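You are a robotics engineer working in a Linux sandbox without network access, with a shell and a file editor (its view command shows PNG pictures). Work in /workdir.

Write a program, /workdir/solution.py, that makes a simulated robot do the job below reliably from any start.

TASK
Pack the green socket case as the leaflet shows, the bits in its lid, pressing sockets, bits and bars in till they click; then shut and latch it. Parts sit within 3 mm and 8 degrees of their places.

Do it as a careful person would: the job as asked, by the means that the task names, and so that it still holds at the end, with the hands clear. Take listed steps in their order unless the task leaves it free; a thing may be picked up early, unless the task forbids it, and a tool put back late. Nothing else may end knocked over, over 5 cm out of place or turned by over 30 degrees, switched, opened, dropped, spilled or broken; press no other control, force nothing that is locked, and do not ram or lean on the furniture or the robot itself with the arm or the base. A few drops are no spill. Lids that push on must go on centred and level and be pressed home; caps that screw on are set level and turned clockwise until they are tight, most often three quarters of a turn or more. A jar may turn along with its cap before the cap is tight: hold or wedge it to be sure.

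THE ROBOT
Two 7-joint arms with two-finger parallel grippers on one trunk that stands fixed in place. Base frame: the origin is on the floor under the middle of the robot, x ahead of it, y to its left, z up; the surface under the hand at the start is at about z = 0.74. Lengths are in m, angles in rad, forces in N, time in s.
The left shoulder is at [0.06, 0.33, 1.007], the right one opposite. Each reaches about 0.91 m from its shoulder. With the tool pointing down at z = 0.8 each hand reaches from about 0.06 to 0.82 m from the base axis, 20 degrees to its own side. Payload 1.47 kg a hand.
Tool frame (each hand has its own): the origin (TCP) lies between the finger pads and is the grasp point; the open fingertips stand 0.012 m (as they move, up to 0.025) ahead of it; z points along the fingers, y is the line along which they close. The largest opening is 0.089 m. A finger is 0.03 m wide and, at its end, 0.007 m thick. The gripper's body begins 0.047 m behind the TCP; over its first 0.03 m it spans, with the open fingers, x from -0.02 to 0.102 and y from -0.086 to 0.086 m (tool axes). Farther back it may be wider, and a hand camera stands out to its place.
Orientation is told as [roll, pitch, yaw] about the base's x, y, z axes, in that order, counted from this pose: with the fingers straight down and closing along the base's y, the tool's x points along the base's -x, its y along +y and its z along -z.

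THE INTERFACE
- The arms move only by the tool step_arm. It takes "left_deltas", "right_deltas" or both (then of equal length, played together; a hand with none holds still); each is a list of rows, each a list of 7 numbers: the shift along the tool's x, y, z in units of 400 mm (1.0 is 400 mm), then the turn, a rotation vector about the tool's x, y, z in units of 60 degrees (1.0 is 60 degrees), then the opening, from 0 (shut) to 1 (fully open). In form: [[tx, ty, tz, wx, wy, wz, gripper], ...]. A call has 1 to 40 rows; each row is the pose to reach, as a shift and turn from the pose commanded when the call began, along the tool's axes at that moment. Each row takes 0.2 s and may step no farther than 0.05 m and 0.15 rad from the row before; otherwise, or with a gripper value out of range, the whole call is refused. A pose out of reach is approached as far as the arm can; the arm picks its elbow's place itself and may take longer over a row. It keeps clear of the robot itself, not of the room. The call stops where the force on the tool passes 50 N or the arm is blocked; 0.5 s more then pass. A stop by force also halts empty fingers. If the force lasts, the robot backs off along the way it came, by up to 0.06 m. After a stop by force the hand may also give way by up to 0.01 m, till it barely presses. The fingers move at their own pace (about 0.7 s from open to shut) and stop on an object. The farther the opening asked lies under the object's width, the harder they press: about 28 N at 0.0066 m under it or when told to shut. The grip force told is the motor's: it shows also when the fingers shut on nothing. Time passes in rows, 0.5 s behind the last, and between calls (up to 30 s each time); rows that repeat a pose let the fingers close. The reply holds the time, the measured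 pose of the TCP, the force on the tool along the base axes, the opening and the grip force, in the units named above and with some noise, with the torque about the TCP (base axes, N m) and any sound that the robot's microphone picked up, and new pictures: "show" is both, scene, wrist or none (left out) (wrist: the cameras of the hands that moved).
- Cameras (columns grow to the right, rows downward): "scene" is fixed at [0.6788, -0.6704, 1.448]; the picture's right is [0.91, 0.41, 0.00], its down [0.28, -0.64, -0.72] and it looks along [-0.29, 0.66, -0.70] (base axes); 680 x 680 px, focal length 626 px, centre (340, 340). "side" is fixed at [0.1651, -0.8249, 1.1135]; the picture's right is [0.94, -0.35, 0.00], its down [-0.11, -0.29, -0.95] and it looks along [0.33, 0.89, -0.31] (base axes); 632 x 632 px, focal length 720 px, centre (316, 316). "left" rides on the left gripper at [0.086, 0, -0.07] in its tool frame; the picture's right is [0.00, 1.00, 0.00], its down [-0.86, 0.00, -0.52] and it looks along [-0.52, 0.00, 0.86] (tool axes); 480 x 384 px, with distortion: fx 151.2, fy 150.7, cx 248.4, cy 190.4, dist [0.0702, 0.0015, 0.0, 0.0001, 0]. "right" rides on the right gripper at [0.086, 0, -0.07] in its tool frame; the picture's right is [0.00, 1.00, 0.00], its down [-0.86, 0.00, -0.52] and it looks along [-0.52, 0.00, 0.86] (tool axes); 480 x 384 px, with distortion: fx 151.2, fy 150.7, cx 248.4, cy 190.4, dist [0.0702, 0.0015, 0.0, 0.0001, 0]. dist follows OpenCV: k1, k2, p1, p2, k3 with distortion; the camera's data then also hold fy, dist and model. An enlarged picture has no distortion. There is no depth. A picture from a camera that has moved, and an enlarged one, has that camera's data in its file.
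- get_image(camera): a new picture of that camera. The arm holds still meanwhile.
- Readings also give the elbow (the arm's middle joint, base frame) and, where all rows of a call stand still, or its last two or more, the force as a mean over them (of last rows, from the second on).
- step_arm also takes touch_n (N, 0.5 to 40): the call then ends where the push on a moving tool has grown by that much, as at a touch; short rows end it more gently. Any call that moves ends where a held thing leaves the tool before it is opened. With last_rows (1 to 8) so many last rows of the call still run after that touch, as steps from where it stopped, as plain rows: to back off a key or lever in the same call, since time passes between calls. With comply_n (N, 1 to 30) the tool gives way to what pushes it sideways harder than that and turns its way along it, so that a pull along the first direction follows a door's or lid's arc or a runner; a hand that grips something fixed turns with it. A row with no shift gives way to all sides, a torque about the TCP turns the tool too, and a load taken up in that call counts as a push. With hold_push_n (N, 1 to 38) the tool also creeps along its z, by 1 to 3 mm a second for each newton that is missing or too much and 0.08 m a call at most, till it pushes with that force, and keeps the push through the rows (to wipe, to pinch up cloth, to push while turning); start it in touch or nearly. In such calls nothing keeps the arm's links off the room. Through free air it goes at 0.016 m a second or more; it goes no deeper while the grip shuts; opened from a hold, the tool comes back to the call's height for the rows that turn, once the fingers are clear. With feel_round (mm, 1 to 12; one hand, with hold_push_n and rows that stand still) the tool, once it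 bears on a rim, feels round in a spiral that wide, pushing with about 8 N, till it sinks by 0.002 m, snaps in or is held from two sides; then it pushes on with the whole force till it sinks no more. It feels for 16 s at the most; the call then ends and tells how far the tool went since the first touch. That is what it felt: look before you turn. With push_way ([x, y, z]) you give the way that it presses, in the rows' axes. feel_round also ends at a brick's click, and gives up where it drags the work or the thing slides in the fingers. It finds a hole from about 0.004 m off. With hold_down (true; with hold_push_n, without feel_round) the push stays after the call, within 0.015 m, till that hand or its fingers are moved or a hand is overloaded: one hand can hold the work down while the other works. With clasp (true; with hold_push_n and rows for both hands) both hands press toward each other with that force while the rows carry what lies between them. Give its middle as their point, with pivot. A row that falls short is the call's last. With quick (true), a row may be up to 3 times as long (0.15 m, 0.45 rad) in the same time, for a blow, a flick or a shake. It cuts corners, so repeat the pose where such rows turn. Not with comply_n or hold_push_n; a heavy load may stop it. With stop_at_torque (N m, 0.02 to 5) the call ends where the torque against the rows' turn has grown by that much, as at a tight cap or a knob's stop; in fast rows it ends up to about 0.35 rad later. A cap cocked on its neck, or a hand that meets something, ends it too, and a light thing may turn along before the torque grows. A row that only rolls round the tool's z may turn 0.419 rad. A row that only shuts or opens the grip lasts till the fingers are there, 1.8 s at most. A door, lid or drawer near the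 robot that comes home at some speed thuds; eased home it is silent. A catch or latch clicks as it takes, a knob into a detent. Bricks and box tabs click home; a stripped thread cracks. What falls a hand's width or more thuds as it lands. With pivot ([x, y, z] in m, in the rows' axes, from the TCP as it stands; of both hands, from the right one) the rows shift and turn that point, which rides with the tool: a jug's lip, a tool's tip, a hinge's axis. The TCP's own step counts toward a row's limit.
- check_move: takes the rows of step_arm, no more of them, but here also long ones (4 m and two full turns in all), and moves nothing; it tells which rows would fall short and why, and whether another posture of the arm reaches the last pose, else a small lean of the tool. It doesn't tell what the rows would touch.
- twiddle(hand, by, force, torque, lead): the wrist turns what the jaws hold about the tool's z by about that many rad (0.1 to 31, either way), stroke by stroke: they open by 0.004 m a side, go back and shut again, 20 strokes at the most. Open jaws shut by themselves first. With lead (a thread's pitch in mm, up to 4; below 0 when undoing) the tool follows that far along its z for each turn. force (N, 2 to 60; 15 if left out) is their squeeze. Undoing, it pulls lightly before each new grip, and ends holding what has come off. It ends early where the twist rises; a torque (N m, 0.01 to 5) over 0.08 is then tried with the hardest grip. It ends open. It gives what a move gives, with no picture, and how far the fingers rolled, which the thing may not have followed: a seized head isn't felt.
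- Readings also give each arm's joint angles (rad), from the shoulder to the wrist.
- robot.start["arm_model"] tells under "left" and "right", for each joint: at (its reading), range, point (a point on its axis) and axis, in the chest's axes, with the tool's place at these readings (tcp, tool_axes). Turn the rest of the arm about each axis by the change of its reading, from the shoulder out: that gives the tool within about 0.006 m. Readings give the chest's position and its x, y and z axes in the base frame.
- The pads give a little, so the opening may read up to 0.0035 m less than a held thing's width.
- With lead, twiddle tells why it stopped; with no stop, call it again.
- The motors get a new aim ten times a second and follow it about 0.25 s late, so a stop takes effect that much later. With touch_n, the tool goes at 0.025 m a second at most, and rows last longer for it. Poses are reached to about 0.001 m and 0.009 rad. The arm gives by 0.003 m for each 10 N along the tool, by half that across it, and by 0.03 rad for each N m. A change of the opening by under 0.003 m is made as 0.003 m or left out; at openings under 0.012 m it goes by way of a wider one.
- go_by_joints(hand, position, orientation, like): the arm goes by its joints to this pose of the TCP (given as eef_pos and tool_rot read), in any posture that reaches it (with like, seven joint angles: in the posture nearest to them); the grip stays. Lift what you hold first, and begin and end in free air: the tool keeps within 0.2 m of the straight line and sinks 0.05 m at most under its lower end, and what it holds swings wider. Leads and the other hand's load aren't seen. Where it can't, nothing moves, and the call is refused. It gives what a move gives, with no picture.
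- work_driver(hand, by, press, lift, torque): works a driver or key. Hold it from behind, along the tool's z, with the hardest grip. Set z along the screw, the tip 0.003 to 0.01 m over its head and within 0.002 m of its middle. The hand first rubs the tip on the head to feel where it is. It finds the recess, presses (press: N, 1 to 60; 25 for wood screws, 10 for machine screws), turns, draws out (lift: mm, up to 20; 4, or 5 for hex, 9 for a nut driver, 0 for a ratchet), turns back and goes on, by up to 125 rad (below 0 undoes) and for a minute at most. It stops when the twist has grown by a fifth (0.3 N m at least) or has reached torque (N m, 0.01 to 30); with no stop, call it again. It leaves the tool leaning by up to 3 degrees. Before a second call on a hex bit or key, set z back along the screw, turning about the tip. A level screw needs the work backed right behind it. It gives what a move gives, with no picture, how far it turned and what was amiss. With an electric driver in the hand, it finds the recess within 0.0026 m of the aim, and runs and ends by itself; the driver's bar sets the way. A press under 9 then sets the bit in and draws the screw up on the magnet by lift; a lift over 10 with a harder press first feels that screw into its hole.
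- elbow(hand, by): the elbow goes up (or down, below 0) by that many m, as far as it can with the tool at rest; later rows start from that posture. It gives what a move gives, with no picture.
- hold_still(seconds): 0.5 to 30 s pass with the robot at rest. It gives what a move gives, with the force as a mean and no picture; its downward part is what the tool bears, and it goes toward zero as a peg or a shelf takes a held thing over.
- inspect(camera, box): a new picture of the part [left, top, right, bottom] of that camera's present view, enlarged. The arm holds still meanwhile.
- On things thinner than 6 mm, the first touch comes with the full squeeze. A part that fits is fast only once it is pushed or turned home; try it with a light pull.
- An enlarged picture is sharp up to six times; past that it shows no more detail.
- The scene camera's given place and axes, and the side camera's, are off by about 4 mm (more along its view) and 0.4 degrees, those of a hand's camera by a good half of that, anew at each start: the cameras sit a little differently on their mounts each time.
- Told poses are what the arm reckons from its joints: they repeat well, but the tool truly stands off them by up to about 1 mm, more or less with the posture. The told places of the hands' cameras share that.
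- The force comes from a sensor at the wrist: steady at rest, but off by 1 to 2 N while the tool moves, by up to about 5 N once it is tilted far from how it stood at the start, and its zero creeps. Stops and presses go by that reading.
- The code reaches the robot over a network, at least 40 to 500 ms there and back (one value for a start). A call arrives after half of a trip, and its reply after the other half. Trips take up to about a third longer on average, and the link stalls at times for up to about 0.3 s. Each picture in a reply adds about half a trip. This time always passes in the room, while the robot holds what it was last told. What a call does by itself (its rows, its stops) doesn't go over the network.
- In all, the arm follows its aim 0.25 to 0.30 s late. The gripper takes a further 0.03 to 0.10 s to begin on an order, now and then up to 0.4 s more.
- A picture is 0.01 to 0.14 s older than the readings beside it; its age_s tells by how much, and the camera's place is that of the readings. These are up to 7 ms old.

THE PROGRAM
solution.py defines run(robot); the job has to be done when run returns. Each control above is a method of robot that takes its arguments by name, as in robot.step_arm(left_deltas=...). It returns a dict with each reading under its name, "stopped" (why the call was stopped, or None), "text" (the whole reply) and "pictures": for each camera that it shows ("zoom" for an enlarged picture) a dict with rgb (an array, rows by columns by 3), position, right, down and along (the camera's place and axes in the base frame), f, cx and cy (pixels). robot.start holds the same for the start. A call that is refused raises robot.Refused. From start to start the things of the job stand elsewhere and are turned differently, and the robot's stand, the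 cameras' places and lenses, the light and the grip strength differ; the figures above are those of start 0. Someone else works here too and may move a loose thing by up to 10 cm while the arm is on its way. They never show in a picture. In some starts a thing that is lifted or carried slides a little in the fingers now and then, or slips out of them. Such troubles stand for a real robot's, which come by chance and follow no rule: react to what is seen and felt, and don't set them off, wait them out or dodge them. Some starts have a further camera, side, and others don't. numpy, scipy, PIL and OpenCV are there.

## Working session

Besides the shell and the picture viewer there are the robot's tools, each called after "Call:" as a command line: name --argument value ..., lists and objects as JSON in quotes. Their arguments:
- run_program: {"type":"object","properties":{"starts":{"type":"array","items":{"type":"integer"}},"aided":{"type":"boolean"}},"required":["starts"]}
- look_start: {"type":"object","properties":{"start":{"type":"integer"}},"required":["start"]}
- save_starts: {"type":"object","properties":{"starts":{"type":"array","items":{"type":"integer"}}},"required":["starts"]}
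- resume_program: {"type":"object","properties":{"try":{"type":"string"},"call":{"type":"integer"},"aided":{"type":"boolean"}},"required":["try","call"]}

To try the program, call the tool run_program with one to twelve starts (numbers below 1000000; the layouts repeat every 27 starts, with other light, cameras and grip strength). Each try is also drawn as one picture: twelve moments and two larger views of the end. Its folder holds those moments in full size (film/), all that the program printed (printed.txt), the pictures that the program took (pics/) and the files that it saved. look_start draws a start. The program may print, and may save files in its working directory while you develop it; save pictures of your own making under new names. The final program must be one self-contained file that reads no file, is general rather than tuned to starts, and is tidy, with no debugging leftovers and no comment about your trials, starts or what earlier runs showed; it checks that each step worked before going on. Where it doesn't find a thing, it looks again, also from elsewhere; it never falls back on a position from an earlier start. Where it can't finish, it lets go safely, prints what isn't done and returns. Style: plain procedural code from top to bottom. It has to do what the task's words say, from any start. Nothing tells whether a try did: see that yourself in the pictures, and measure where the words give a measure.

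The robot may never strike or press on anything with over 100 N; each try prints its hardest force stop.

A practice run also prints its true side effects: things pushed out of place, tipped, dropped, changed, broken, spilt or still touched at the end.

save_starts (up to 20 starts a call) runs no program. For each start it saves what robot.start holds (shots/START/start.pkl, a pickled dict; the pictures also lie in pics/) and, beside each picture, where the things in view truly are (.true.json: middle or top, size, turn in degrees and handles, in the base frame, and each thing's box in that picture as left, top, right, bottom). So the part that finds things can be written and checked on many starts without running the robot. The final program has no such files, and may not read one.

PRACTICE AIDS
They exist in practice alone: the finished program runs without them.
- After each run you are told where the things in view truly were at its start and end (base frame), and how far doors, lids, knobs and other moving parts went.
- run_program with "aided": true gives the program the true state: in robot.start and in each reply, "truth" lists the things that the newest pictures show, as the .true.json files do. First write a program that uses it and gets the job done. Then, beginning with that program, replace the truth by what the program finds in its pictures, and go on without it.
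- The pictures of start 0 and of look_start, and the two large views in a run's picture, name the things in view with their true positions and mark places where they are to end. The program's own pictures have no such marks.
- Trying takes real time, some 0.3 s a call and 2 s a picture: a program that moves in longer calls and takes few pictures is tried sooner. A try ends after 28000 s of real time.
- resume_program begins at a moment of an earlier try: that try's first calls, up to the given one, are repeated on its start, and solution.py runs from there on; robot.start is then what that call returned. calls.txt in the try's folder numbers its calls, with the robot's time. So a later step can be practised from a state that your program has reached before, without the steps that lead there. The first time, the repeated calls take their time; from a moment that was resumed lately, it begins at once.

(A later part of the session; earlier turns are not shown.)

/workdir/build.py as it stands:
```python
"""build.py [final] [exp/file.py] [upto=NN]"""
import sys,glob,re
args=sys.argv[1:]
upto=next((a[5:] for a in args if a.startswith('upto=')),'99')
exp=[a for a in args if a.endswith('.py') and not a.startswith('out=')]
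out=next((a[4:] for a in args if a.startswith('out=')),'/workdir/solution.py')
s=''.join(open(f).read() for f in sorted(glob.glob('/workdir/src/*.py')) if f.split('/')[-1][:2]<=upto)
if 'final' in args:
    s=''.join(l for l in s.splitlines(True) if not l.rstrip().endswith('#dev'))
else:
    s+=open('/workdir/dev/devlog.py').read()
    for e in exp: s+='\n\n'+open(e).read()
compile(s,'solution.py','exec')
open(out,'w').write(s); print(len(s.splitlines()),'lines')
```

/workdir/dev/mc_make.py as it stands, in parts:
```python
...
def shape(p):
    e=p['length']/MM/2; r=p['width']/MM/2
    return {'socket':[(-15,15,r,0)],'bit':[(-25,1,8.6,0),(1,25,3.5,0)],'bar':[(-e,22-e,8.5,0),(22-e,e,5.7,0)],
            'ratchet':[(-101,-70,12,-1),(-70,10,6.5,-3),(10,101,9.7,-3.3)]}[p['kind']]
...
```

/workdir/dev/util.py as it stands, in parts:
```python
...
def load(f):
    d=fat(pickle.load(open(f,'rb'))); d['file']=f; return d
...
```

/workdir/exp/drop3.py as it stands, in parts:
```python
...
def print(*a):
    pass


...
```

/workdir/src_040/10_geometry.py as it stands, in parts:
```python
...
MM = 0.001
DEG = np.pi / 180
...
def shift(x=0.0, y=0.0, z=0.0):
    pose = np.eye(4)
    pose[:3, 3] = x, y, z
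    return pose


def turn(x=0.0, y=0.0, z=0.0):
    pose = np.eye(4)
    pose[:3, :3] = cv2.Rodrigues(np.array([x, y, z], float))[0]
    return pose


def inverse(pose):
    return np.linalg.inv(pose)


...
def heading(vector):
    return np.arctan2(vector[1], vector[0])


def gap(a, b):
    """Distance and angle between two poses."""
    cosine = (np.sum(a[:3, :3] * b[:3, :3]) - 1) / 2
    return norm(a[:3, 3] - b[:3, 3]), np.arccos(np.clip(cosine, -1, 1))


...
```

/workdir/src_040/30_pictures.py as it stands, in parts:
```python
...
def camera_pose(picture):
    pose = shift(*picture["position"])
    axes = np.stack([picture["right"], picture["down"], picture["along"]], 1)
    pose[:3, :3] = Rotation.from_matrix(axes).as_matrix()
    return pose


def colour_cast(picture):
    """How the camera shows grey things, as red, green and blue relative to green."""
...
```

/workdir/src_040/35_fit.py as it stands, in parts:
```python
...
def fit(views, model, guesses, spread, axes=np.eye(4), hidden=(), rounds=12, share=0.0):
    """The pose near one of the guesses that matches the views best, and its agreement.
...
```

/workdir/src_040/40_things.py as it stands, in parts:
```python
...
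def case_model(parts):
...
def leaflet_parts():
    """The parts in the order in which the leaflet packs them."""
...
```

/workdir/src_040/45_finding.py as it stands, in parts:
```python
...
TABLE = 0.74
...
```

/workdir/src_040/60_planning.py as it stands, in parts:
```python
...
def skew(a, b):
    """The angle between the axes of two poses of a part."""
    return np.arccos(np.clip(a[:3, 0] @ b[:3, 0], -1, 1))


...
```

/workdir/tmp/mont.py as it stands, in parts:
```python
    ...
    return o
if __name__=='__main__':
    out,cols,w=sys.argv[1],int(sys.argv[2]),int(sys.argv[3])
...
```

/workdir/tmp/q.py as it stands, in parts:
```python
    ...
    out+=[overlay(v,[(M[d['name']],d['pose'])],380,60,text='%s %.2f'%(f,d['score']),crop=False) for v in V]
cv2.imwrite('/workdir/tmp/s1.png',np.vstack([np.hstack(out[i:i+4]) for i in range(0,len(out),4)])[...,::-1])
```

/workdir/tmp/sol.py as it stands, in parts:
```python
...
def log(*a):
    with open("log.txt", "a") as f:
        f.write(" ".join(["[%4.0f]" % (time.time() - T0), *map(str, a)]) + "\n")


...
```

View /workdir/runs/040_start315/film.png

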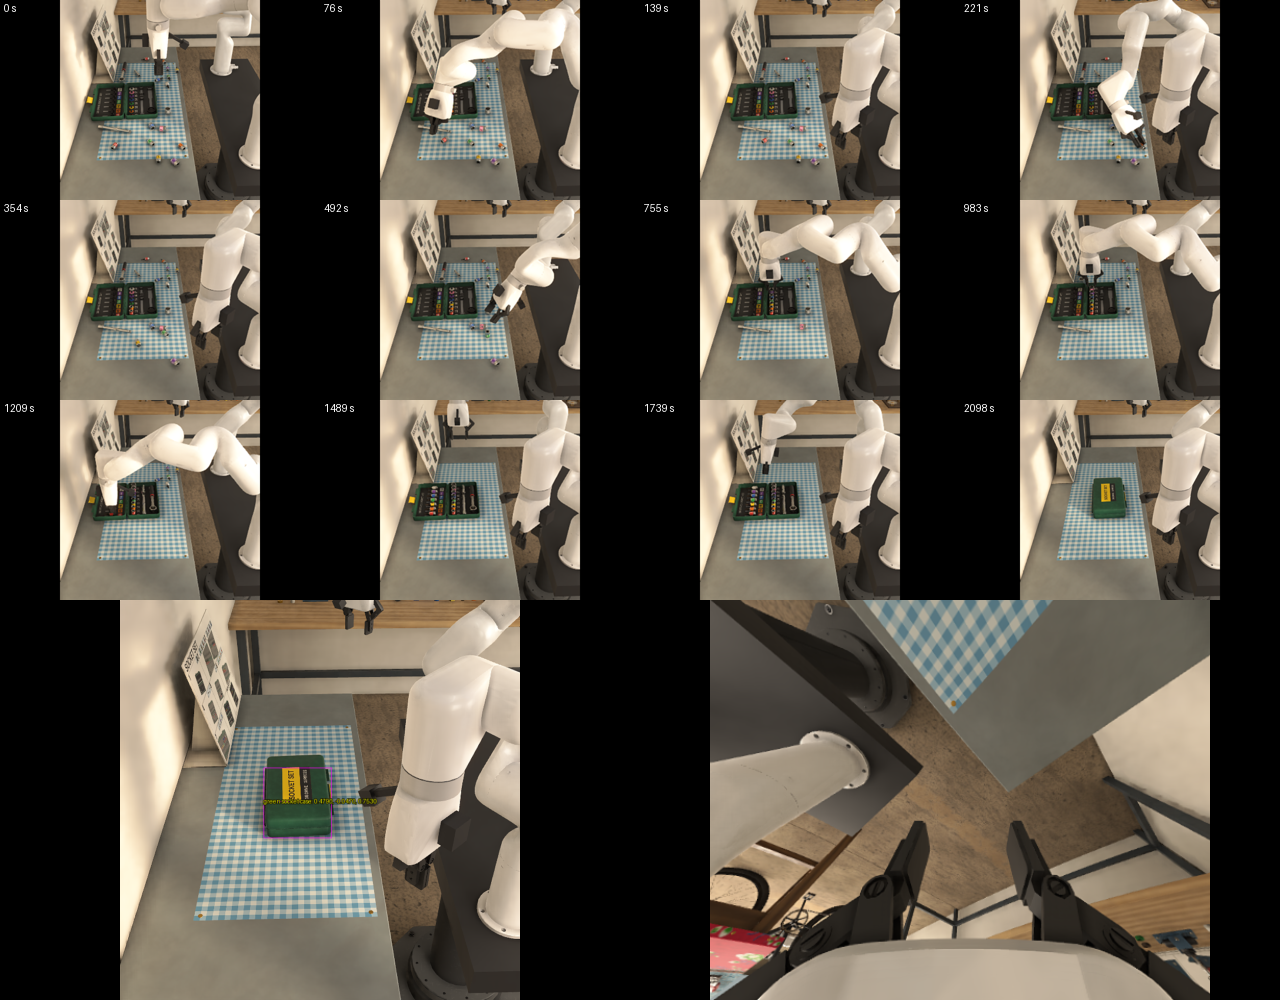

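```bash
cd /workdir && cat src/80_closing.py && cat > dev/last.py <<'E'
import sys,glob,os,cv2,numpy as np,json
def sq(im,s,t):
    k=s/max(im.shape[:2]); im=cv2.resize(im,None,fx=k,fy=k,interpolation=cv2.INTER_AREA)[:s,:s]
    o=np.zeros((s,s,3),np.uint8); o[:im.shape[0],:im.shape[1]]=im; cv2.putText(o,t,(3,14),0,.5,(0,255,255),1); return o
def pics(r): return sorted(glob.glob(r+'/pics/*.png'),key=lambda f:int(os.path.basename(f).split('_')[0]))
if __name__=='__main__':
    n=int(sys.argv[1]); rows=[]
    for r in sys.argv[2:]:
        P=pics('/workdir/runs/'+r)[-n:]
        rows.append(np.hstack([sq(cv2.imread(f),1600//n,os.path.basename(f)[:-9]) for f in P]))
    cv2.imwrite('/workdir/tmp/s1.png',np.vstack(rows))
E
python3 dev/last.py 10 040_start31{1,2,3,4,5,6,7,8,9} 040_start320
```

```text
# ---------------------------------------------------------------- shutting and latching the case

def on_flap(case, lid, fold, point):
    """A point of the latch flap, in mm from its pivot, with the lid swung and the flap folded up by these degrees."""
    pivot = case @ shift(0.078, 0, 0.027) @ turn(y=-lid * DEG) @ shift(0.158, 0, -0.0045)
    return apply(pivot @ turn(y=-fold * DEG), np.multiply(point, MM))


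def lid_strokes(case, yaw, pitch, first_roll):
    """Tool poses that fold the flap up in two strokes, swing the lid over by it, and lower the lid on one finger."""
    def tool(point, roll, opening, depth, aside):
        depth = (depth - 11 * np.sin(abs(pitch) * DEG)) / np.cos(pitch * DEG)
        stance = tool_pose((aside * MM, 0, 0), yaw * DEG, (0, pitch * DEG))
        return moved_to(case, point) @ turn(y=-roll * DEG) @ stance @ shift(z=depth * MM - tip_reach(opening * MM))

    folds = [(20, -5), (20, 0), *[(fold, 2) for fold in range(20, 51, 5)], (50, -6), (30, -1),
             *[(fold, 0) for fold in range(35, 76, 5)]]
    fold_up = [tool(on_flap(case, 0, fold, (27.5, 0, -5.5)), first_roll, 48, 13 - 0.4 * first_roll, -24 - press)
               for fold, press in folds]
    rolls = [(lid, np.interp(lid, (30, 140), (first_roll, 52))) for lid in range(0, 141, 4)]
    swing_over = [tool(on_flap(case, lid, min(78, 93 + roll - lid), (25, 0, 0)), roll, 10, 10, 0)
                  for lid, roll in rolls]
    lower = [tool(on_flap(case, lid, -3, (25, 0, 4.5)), 52, 22, 10, 11)
             for lid in [*range(140, 174, 2), *np.arange(174, 182, 0.5)]]
    return fold_up, swing_over, lower


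def lid_stance(job, case):
    """The hand and the stance with which the lid is shut most easily, and the cost."""
    options = []
    for stance in itertools.product((90, -90), (0, 20, -20, 35, -35), (0, 6, 12)):
        poses = np.array([pose for poses in lid_strokes(case, *stance) for pose in poses[::6]])
        room = clearance(room_blocks(job), poses, gripper_balls(0.048)).min()
        for hand in HANDS:
            cost = strain(room, reach(job, hand, poses).min(), 0.005) + abs(stance[1]) / 20 + stance[2] / 12
            options.append((cost, hand, stance))
    return min(options)


def lid_in_reach(job, case):
    return lid_stance(job, case)[0] < 5


def clips_in_reach(job, case):
    clips = [np.array([case @ tool_pose((0.158, y * MM, 0.036), yaw) for y in BIT_CLIPS]) for yaw in (0, np.pi)]
    usable = [(reach(job, hand, tools) > 0.15) & (wall_room(job, tools) > 0.015) for hand in HANDS for tools in clips]
    return np.any(usable, axis=0).all()


def clear_way(job, distance):
    """Put aside the loose parts that lie where the case is to be drawn."""
    swept = [block(job["case"], (-80 - distance / MM, -140, 0), (-76, 140, 40))]
    for part in job["parts"] * 3:
        pose = part["pose"]
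        if pose is None or is_aloft(part, pose):
            continue
        if distance_to(swept, part_balls(part, pose)[:, :3]).min() < part["width"] / 2:
            put_aside(job, part, swept)


def draw_case(job, suits):
    """If the case does not stand so that it suits the next step, draw it nearer by the wall at its hinge."""
    farthest = min(job["case"][0, 3] - job["room"]["cloth"][0][0] - 0.06, 0.13)
    distance = next((step for step in np.arange(0, farthest, 0.011) if suits(job, job["case"] @ shift(-step))), 0)
    if distance > 0:
        clear_way(job, distance)
        hand, behind_wall = hand_by(job, job["case"]), tool_pose((0.107, 0, 0.017 + tip_reach(0.08)), 0)
        log("--- draw", distance)  #dev
        for _ in range(2):
            travel(job, hand, job["case"] @ behind_wall, 0.08)
            track_case(job, hand, (0.107, 0, 0), 0.1)
        tool = job["case"] @ behind_wall
        settle(job, hand, shift(z=0.025) @ tool)
        if feel(job, hand, tool, 5):
            raise Setback("the fingers met something in the lid")
        feel(job, hand, tool @ shift(distance + 0.01), 25)
        ease_off(job, hand)
        glide(job, hand, job[hand]["aim"] @ shift(-0.003))
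        place_case(job, shift(*(job[hand]["pose"] - tool)[:2, 3]) @ job["case"])
        rise(job, hand)
        track_case(job, hand, (0.107, 0, 0), 0.1)


def make_room(job, part):
    """Draw the case nearer if its lid is in the way or a clip is out of reach; free a part that is hemmed in."""
    def leaves_room(job, case):
        return any(grip["cost"] < 4 for grip in usable_grips({**job, "case": case}, part, part["pose"], 0.002))

    if apply(inverse(job["case"]), part["pose"][:3, 3])[0] > 0.225 and not is_aloft(part, part["pose"]):
        draw_case(job, leaves_room)
    if part["kind"] == "bit":
        draw_case(job, clips_in_reach)
    if not usable_grips(job, part, part["pose"], 0.7 * MM):
        work_free(job, part)


def sight_shut_case(job, hand):
    """Measure the shut case from above."""
    park(job, other(hand))
    yaw = heading(job["case"][:, 0]) + side_of(hand) * 90 * DEG
    fly(job, hand, camera_over(job[hand], job["case"][:3, 3], 0.19, yaw), 0.06)
    views = [photograph(job, hand, ring(apply(job["case"], (0, y, 0.054)), 0.11)) for y in (0.07, -0.07)]
    dump(job, "shut", views=views, case=job["case"], truth=job["robot"].truth)  #dev
    case = find_shut_case(views)
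    if case is None:
        raise Setback("the shut case is not in view")
    job["case"], job["shut"] = case, True


def shut_lid(job):
    """Swing the lid over by its latch flap and ease it down."""
    cost, hand, stance = lid_stance(job, job["case"])
    if np.isinf(cost):
        raise Setback("the latch flap is out of reach")
    arm = job[hand]
    log("--- lid", hand, stance)  #dev
    park(job, other(hand))
    for _ in range(2):
        travel(job, hand, lid_strokes(job["case"], *stance)[0][0], 0.048)
        track_case(job, hand, (0.18, 0, 0), 0.1)
    fold_up, swing_over, lower = lid_strokes(job["case"], *stance)
    settle(job, hand, shift(z=0.03) @ fold_up[0])
    if feel(job, hand, fold_up[0], 5):
        raise Setback("the fingers met something beside the latch flap")
    follow(job, hand, fold_up)
    glide(job, hand, swing_over[0], pace=0.01)
    for poses in ([arm["aim"]], swing_over[:6], swing_over[6:18], swing_over[18:]):
        follow(job, hand, poses, 0)
        if not 0.002 < arm["width"] < 0.02:
            raise Setback("the latch flap is not between the fingers")
    play(job, hand, [arm["aim"]], 0.014)
    glide(job, hand, lower[0], 0.022, 0.002)
    play(job, hand, lower, touch_n=12)
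    glide(job, hand, arm["aim"] @ shift(z=-0.03), pace=0.005)
    glide(job, hand, raised(arm["aim"], TABLE + 0.13), pace=0.02)
    sight_shut_case(job, hand)


def latch_strokes(case, roll):
    """Tool poses that fold the flap down, the pose from which it is pressed, and the one that backs the case."""
    def shut_fingers(tip, pitch):
        return moved_to(case, tip) @ turn(x=roll * DEG) @ turn(y=pitch * DEG) @ DOWN @ shift(z=-tip_reach(0))

    fold_down = [shut_fingers(on_flap(case, 180, fold, (19.5, 0, -5)), -8) @ shift(0.012, 0, 0.004)
                 for fold in range(-25, 86, 5)]
    before = shut_fingers(apply(case, (-0.108, 0, 0.002 + 0.006 * np.sin(abs(roll) * DEG))), 0)
    behind = case @ tool_pose((0.091, 0, 0.01 + tip_reach(0.06)), np.pi)
    return fold_down, before, behind


def latch_stance(job):
    """The hand that presses the latch, and how far it rolls to its own side to keep clear of the other arm."""
    options = []
    for hand, lean in itertools.product(HANDS, (0, 15, 30)):
        fold_down, before, behind = latch_strokes(job["case"], -lean * side_of(hand))
        tools = {hand: np.array([raised(fold_down[0], TABLE + 0.13), before]), other(hand): behind[None]}
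        slacks = [reach(job, each, poses).min() for each, poses in tools.items()]
        spines = [arm_line(job[each], poses) for each, poses in tools.items()]
        apart = norm(spines[0][:, None] - spines[1]).min()
        options.append((min(*slacks, 6 * (apart - 0.12), 0.3) - lean / 1000, hand, -lean * side_of(hand)))
    log("latch options", options)  #dev
    return max(options)[1:]


def step_both(job, goals):
    """Move both hands at once. Returns why they stopped, or None."""
    reply = job["robot"].step_arm(**{hand + "_deltas": [row_to(job[hand], goals[hand])] * 2 for hand in HANDS})
    note_readings(job, reply)
    listen(job, reply)
    for hand in HANDS:
        job[hand]["aim"] = job[hand]["pose"] if reply["stopped"] else goals[hand]
        log_move(job, hand, reply, 2, {})  #dev
    return reply["stopped"]


def latch(job):
    """Fold the flap down and press it onto its catch, with the other hand behind the case."""
    front, roll = latch_stance(job)
    back = other(front)
    fold_down, before, behind = latch_strokes(job["case"], roll)
    inward = {front: job["case"][:3, 0], back: -job["case"][:3, 0]}
    log("--- latch", front)  #dev
    park(job, front)
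    clear_of_case = shift(*-0.016 * inward[back]) @ behind
    travel(job, back, raised(clear_of_case, TABLE + 0.12), 0.06)
    if feel(job, back, clear_of_case, 5) or not feel(job, back, shift(*0.005 * inward[back]) @ behind, 2.5):
        raise Setback("the back of the case is not where it was seen")
    log("back at", fmt(apply(inverse(job["case"]), job[back]["pose"][:3, 3])))  #dev
    travel(job, front, raised(fold_down[0], TABLE + 0.12), 0)
    job["clicked"] = False
    if feel(job, front, fold_down[0], 5):
        raise Setback("the fingers met something over the latch flap")
    play(job, front, fold_down, touch_n=15)
    glide(job, front, shift(*-0.008 * inward[front]) @ job[front]["aim"], pace=0.005)
    feel(job, front, shift(*-0.004 * inward[front]) @ before, 5)
    for _ in range(24):
        if job["clicked"] or norm(job[front]["force"]) > 42:
            break
        steps = {hand: 0.002 if hand == front or norm(job[front]["force"]) > 5 else 0 for hand in HANDS}
        goals = {hand: push_step(job[hand], inward[hand], steps[hand], 0.15 * MM * job[hand]["force"])
                 for hand in HANDS}
        if step_both(job, goals):
            break
    job["latched"] = job["clicked"]
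    step_both(job, {hand: moved_to(job[hand]["aim"], job[hand]["pose"][:3, 3] - 0.01 * inward[hand]) for hand in HANDS})
    for hand in (back, front):
        glide(job, hand, raised(job[hand]["aim"], TABLE + 0.13), pace=0.015)
    park(job, front)
    log("===== latch clicked", job["latched"])  #dev
    if not job["latched"]:
        raise Setback("the latch has not clicked")
```

View /workdir/tmp/s1.png

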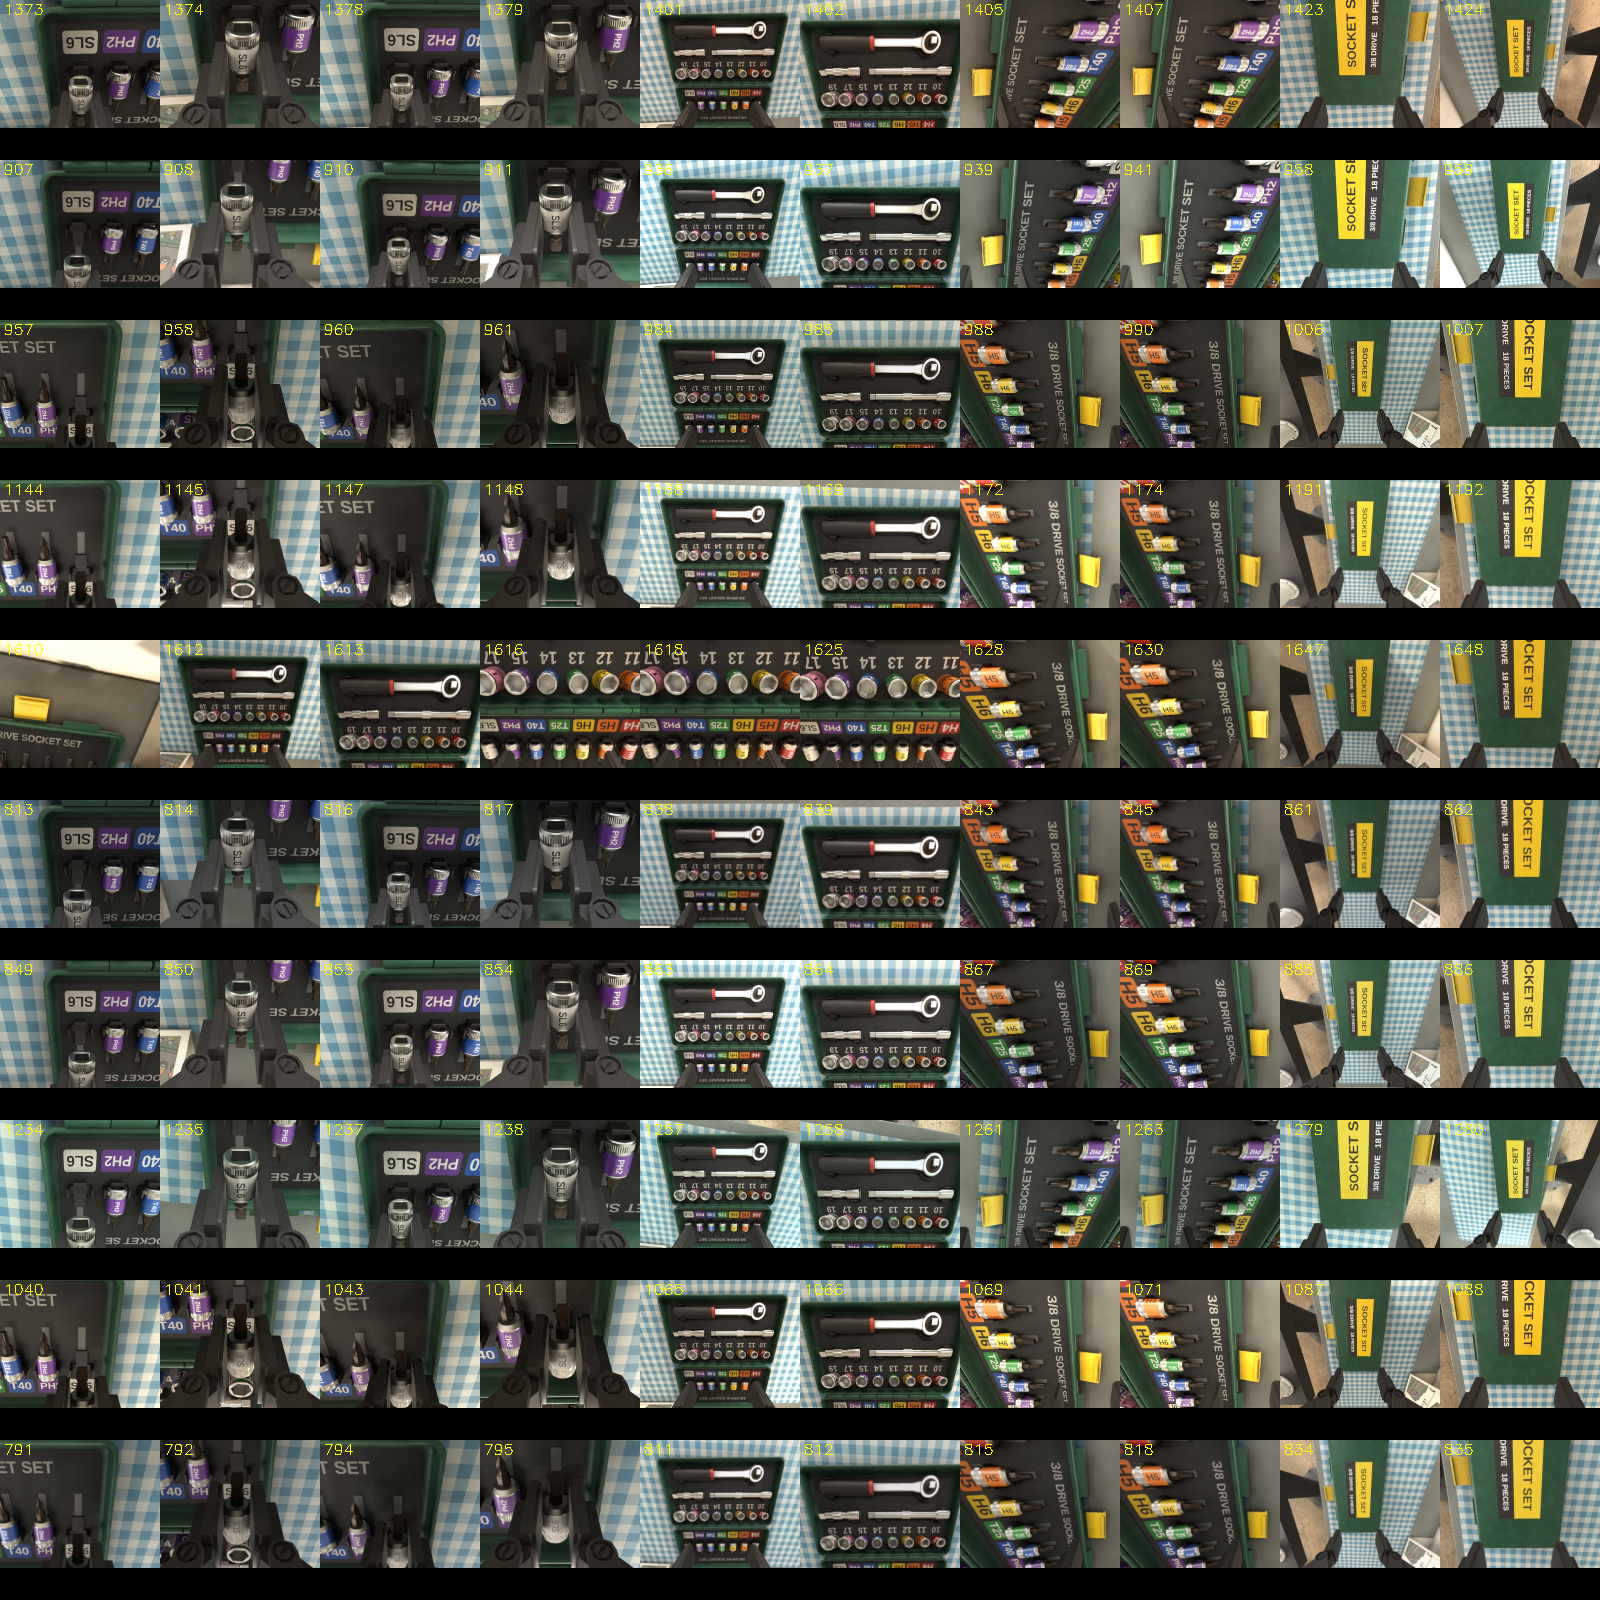

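```bash
cd /workdir && cat runs/040_start311/pics/1401_zoom.json | head -c 700; echo; grep -n "def photograph" -A26 src/30_pictures.py; grep -n "def camera_pose" -A8 src/*.py;  grep -n "def colour_cast" -A8 src/*.py; ls runs/040_start311/pics | head -5
```

```text
{"position": [0.5199, 0.0387, 0.9748], "right": [0.061, 0.9981, 0.0018], "down": [0.9301, -0.0575, 0.3629], "along": [0.3623, -0.0204, -0.9318], "f": 238.0, "cx": 248.2, "cy": 274.1, "age_s": 0.109}
37:def photograph(job, hand, points):
38-    """An enlarged picture of the points, taken by the hand's camera."""
39-    arm = job[hand]
40-    lens = arm["lens"]
41-    seen = apply(inverse(arm["pose"] @ arm["mount"]), points)
42-    flat = np.clip(seen[:, :2] / np.maximum(seen[:, 2:], 0.02), -2, 2)
43-    square = (flat ** 2).sum(1, keepdims=True)
44-    flat *= 1 + lens["dist"][0] * square + lens["dist"][1] * square ** 2
45-    pixels = flat * [lens["f"], lens["fy"]] + [lens["cx"], lens["cy"]]
46-    size = np.array(lens["rgb"].shape[1::-1])
47-    half = size / 2 * np.clip((np.ptp(pixels, axis=0) / size).max(), 1 / 6, 0.8)
48-    middle = np.clip((pixels.min(0) + pixels.max(0)) / 2, half, size - half)
49-    box = [int(round(side)) for side in (*(middle - half), *(middle + half))]
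50-    reply = job["robot"].inspect(camera=hand, box=box)
51-    listen(job, reply)
52-    picture = reply["pictures"]["zoom"]
53-    arm["pose"] = camera_pose(picture) @ inverse(arm["mount"])
54-    return {"rgb": np.asarray(picture["rgb"]), "f": picture["f"], "centre": np.array([picture["cx"], picture["cy"]]),
55-            "camera": shift(*arm["pose"][:3, :3] @ arm["mount_error"]) @ camera_pose(picture),
56-            "tool": arm["pose"], "width": arm["width"], "cast": arm["cast"], "layers": {}}
57-
58-
59-def project(view, points):
60-    """Pixel places and depths of the points."""
61-    seen = (points - view["camera"][:3, 3]) @ view["camera"][:3, :3]
62-    depth = np.maximum(seen[..., 2], 0.01)
63-    return seen[..., :2] * (view["f"] / depth)[..., None] + (view["centre"] - 0.5), depth
src/30_pictures.py:15:def camera_pose(picture):
src/30_pictures.py-16-    pose = shift(*picture["position"])
src/30_pictures.py-17-    axes = np.stack([picture["right"], picture["down"], picture["along"]], 1)
src/30_pictures.py-18-    pose[:3, :3] = Rotation.from_matrix(axes).as_matrix()
src/30_pictures.py-19-    return pose
src/30_pictures.py-20-
src/30_pictures.py-21-
src/30_pictures.py-22-def colour_cast(picture):
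src/30_pictures.py-23-    """How the camera shows grey things, as red, green and blue relative to green."""
src/30_pictures.py:22:def colour_cast(picture):
src/30_pictures.py-23-    """How the camera shows grey things, as red, green and blue relative to green."""
src/30_pictures.py-24-    colours = np.float32(cv2.blur(np.asarray(picture["rgb"]), (4, 4))[::4, ::4]).reshape(-1, 3)
src/30_pictures.py-25-    colours = colours[(colours.max(1) < 245) & (colours.min(1) > 30)]
src/30_pictures.py-26-    shares, cast = colours / colours[:, 1:2], np.ones(3, np.float32)
src/30_pictures.py-27-    for tinted in (0.4, 0.25, 0.15):
src/30_pictures.py-28-        cast = np.median([cast, *shares[np.ptp(shares / cast, axis=1) < tinted]], axis=0)
src/30_pictures.py-29-    return cast
src/30_pictures.py-30-
000_left.json
000_left.png
000_right.json
000_right.png
000_scene.json
```

```bash
cd /workdir && cat > dev/verify.py <<'E'
import sys; sys.path.insert(0,'/workdir/dev')
from vis import *
import json
from last import pics,sq
out=[]
for r in sorted(g for a in sys.argv[1:] for g in glob.glob('/workdir/runs/'+a)):
    P=pics(r); C=[]
    for f in P[:-40:-1]:
        j=json.load(open(f[:-3]+'json'))
        if j['position'][2]>0.95 and j['position'][2]<0.99 and abs(j['right'][1])>0.9 and j['f']<300: break
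    else: print(r,'no overview'); continue
    rgb=cv2.imread(f)[...,::-1].copy()
    v={'rgb':rgb,'f':j['f'],'centre':np.array([j['cx'],j['cy']]),'camera':camera_pose(j),'cast':colour_cast({'rgb':rgb}),'layers':{}}
    parts=leaflet_parts()
    for p in parts: p['seated']=p['kind']=='socket'
    d=v['camera'][:3,1]; guess=shift(*v['camera'][:2,3],TABLE)@turn(z=heading(d))@shift(-0.01)
    case,s=fit([v],case_model(parts),[guess]*16,(4,4,0.5,0,0,1.5),rounds=16)
    o='%s %s case %.2f'%(r[-8:],os.path.basename(f)[:-9],s); M=[]
    for p in parts:
        if p['kind']=='bar' or p['name']=='white bit':
            seat=case@p['seat']
            pose,sc=fit([v],p['model'],[seat]*12,(2.5,2.5,0,0,0,3))
            o+=' | %s %.1fmm %.1fdeg (%.2f)'%(p['name'][:5],gap(pose,seat)[0]/MM,skew(pose,seat)/DEG,sc)
    print(o); out.append(sq(rgb[...,::-1],400,r[-3:])[:320])
while len(out)%4: out.append(out[0]*0)
cv2.imwrite('/workdir/tmp/s1.png',np.vstack([np.hstack(out[i:i+4]) for i in range(0,len(out),4)]))
E
timeout 300 python3 dev/verify.py '040_*'
```

```text
start311 1401 case 0.62 | long  0.7mm 0.2deg (0.58) | short 1.0mm 3.2deg (0.50) | white 6.6mm 3.1deg (0.38)
start312 936 case 0.63 | long  0.7mm 0.5deg (0.60) | short 0.4mm 0.0deg (0.46) | white 2.5mm 0.1deg (0.42)
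start313 984 case 0.68 | long  0.6mm 0.6deg (0.55) | short 0.4mm 3.3deg (0.51) | white 2.3mm 6.0deg (0.41)
start314 1168 case 0.55 | long  0.7mm 0.5deg (0.56) | short 0.7mm 2.9deg (0.47) | white 4.6mm 3.2deg (0.40)
start315 1612 case 0.53 | long  2.5mm 0.7deg (0.51) | short 2.6mm 1.7deg (0.50) | white 10.0mm 7.3deg (0.29)
start316 838 case 0.45 | long  1.2mm 0.6deg (0.51) | short 2.2mm 2.8deg (0.45) | white 5.5mm 7.6deg (0.41)
start317 863 case 0.56 | long  0.6mm 0.7deg (0.54) | short 1.2mm 0.4deg (0.49) | white 3.4mm 7.3deg (0.39)
start318 1257 case 0.47 | long  4.2mm 0.7deg (0.49) | short 4.9mm 1.5deg (0.45) | white 7.9mm 7.1deg (0.35)
start319 1065 case 0.63 | long  0.7mm 0.0deg (0.51) | short 0.9mm 3.1deg (0.50) | white 5.9mm 0.8deg (0.35)
start320 811 case 0.57 | long  0.5mm 0.4deg (0.53) | short 3.3mm 3.1deg (0.46) | white 7.0mm 5.1deg (0.34)
```

View /workdir/tmp/s1.png

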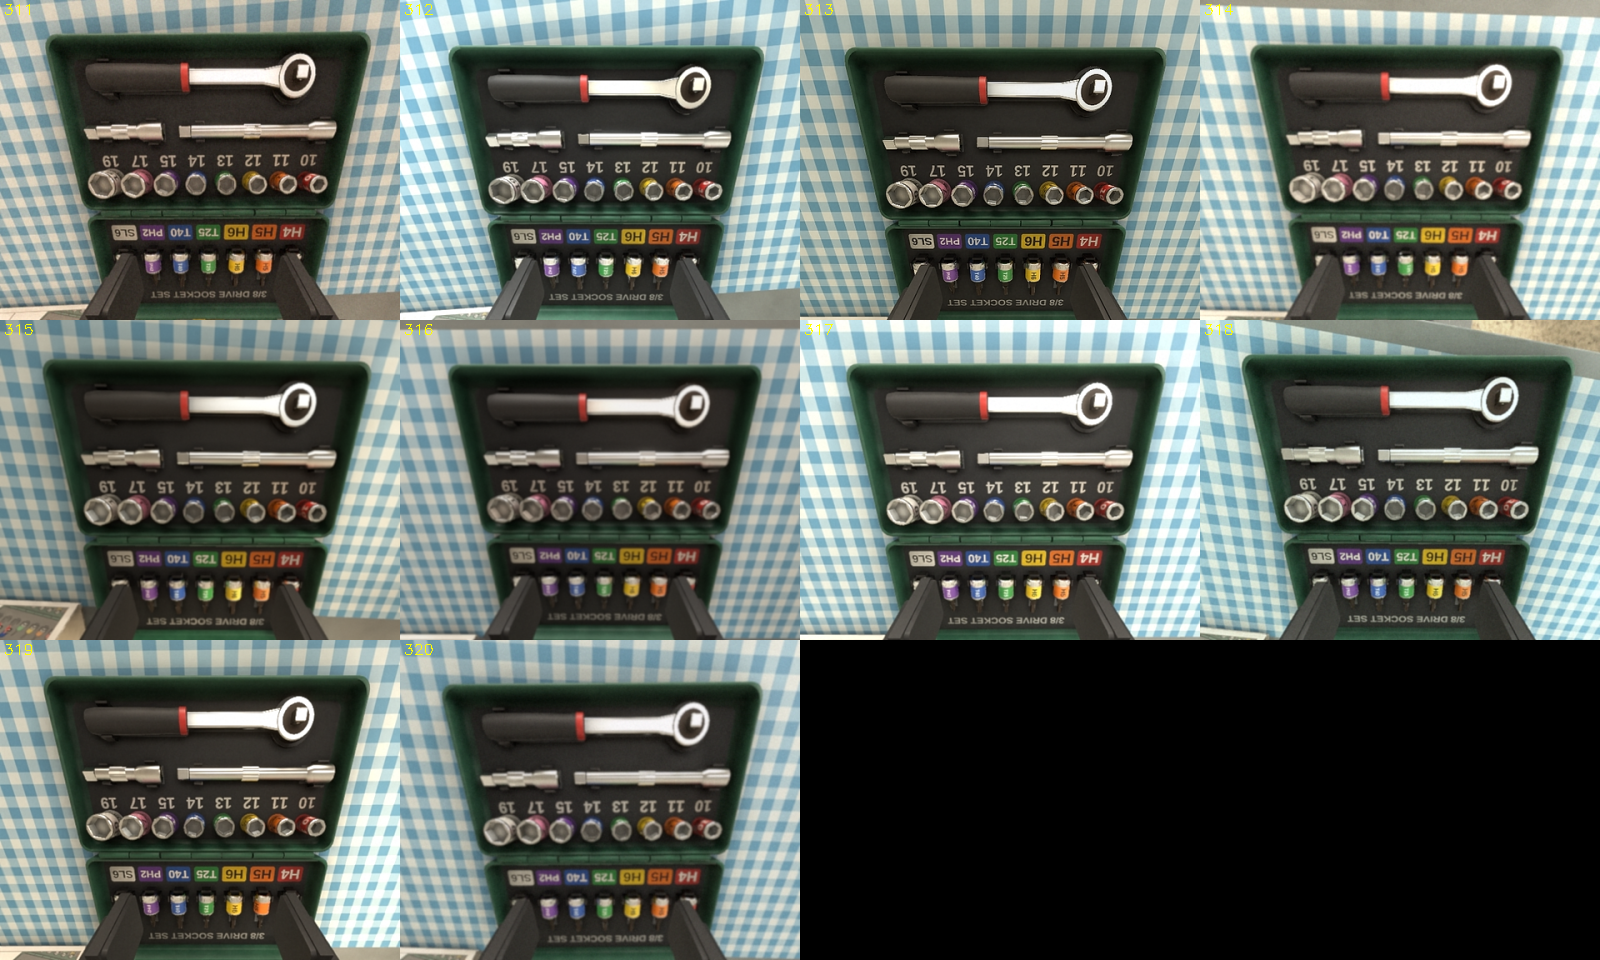

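```bash
cd /workdir && python3 - <<'E'
import glob,re,numpy as np
for n in ('long bar','short bar','white bit','purple bit'):
    R=[]
    for f in glob.glob('runs/03[0234]_start*/log.txt'):
        m=re.findall(r'seated %s \((\S+) (\S+) (\S+)\) (\S+) deg (\S+)'%n,open(f).read())
        if m: R.append([float(x) for x in m[-1]])
    R=np.array(R); print(n,len(R),'mean',R.mean(0).round(2),'sd',R.std(0).round(2),'max',np.abs(R).max(0))
E
python3 - <<'E'
s=open('/workdir/dev/verify.py').read()
s=s.replace("    rgb=cv2.imread(f)","    f=P[P.index(f)+int(os.environ.get('K',0))]; j=json.load(open(f[:-3]+'json'))\n    rgb=cv2.imread(f)")
s=s.replace("[guess]*16,(4,4,0.5,0,0,1.5),rounds=16)","[guess@shift(x*MM,y*MM) for x in (-6,-3,0,3,6) for y in (-6,-3,0,3,6)],(2,2,2,0,0,1),rounds=16)")
s=s.replace("%.1fmm %.1fdeg (%.2f)'%(p['name'][:5],gap(pose,seat)[0]/MM,","%s %.1fdeg (%.2f)'%(p['name'][:5],((inverse(case)@pose-p['seat'])[:2,3]/MM).round(1),")
open('/workdir/dev/verify.py','w').write(s)
E
K=1 timeout 300 python3 dev/verify.py '040_*' | cut -d'|' -f1-3;  K=0 timeout 300 python3 dev/verify.py '040_*' | cut -d'|' -f1-3
```

```text
long bar 38 mean [0.21 0.03 0.22 0.48 0.57] sd [0.27 0.16 0.26 0.3  0.03] max [0.9  0.4  0.9  1.1  0.62]
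short bar 38 mean [0.22 0.04 0.31 0.79 0.58] sd [0.28 0.31 0.4  0.52 0.04] max [0.8  0.6  1.4  2.5  0.64]
white bit 38 mean [-0.27 -0.42 -0.01  0.63  0.41] sd [0.83 0.59 0.28 0.47 0.18] max [1.7  1.9  0.7  1.6  0.63]
purple bit 38 mean [-0.57 -0.06  0.48  1.07  0.61] sd [0.35 0.31 0.35 0.52 0.03] max [1.4  0.8  1.2  2.2  0.66]
start311 1402 case 0.67 | long  [0.1 0. ] 0.2deg (0.55) | short [ 0.2 -0. ] 1.1deg (0.44) 
start312 937 case 0.68 | long  [0.6 0.5] 0.5deg (0.56) | short [ 0.4 -0.2] 0.9deg (0.49) 
start313 985 case 0.69 | long  [0.5 0.7] 0.5deg (0.55) | short [-0.4 -0.2] 2.7deg (0.47) 
start314 1169 case 0.64 | long  [0.5 0.8] 0.5deg (0.51) | short [-0.7 -1. ] 3.0deg (0.45) 
start315 1613 case 0.63 | long  [0.5 0.4] 0.5deg (0.50) | short [-0.  -0.1] 3.2deg (0.45) 
start316 839 case 0.61 | long  [0.  0.2] 0.5deg (0.51) | short [ 0.2 -0.6] 2.4deg (0.44) 
start317 864 case 0.65 | long  [0.  0.4] 0.6deg (0.62) | short [ 0.3 -0.3] 0.9deg (0.50) 
start318 1258 case 0.63 | long  [0.4 0.7] 0.3deg (0.51) | short [ 0.5 -0.1] 1.5deg (0.50) 
start319 1066 case 0.67 | long  [0.4 0.1] 0.3deg (0.53) | short [-0.1 -0.3] 3.4deg (0.46) 
start320 812 case 0.62 | long  [0.2 0.8] 0.8deg (0.52) | short [-0.6 -0.3] 2.5deg (0.48) 
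start311 1401 case 0.63 | long  [-0.   0.7] 0.2deg (0.59) | short [-0.6 -0.2] 3.3deg (0.51) 
start312 936 case 0.63 | long  [0.1 0.7] 0.5deg (0.60) | short [-0.2  0.4] 0.0deg (0.46) 
start313 984 case 0.69 | long  [0.1 0.9] 0.6deg (0.54) | short [-0.6 -0. ] 3.3deg (0.51) 
start314 1168 case 0.59 | long  [0.4 0.7] 0.1deg (0.54) | short [ 0.3 -0.9] 3.0deg (0.46) 
start315 1612 case 0.59 | long  [0.2 0.9] 0.6deg (0.55) | short [-1.4 -0.8] 2.2deg (0.50) 
start316 838 case 0.54 | long  [0.3 1.6] 0.1deg (0.54) | short [ 3.1 -0.6] 2.4deg (0.44) 
start317 863 case 0.60 | long  [-0.   0.5] 0.6deg (0.55) | short [-1.4 -0.6] 1.7deg (0.49) 
start318 1257 case 0.58 | long  [-1.  -0.3] 1.1deg (0.56) | short [ 0.1 -0.4] 1.2deg (0.50) 
start319 1065 case 0.63 | long  [-0.9  0.8] 0.6deg (0.52) | short [ 0.4 -0.8] 2.9deg (0.50) 
start320 811 case 0.57 | long  [-0.5  0.7] 0.0deg (0.52) | short [ 3.2 -0.8] 2.9deg (0.46) 
```

```bash
cd /workdir && cat > dev/sheet.py <<'E'
import sys; sys.path.insert(0,'/workdir/dev')
from last import *
r,a,b=sys.argv[1],int(sys.argv[2]),int(sys.argv[3]); n=int(sys.argv[4]) if len(sys.argv)>4 else 8
P=[f for f in pics('/workdir/runs/'+r) if a<=int(os.path.basename(f).split('_')[0])<=b and json.load(open(f[:-3]+'json'))['position'][2]<0.975]
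s=1600//n; out=[sq(cv2.imread(f),s,os.path.basename(f)[:-9])[:s*4//5] for f in P][:n*10]
while len(out)%n: out.append(out[0]*0)
cv2.imwrite('/workdir/tmp/s1.png',np.vstack([np.hstack(out[i:i+n]) for i in range(0,len(out),n)])); print(len(P))
E
python3 dev/sheet.py 040_start315 1180 1590 9
```

```text
62
```

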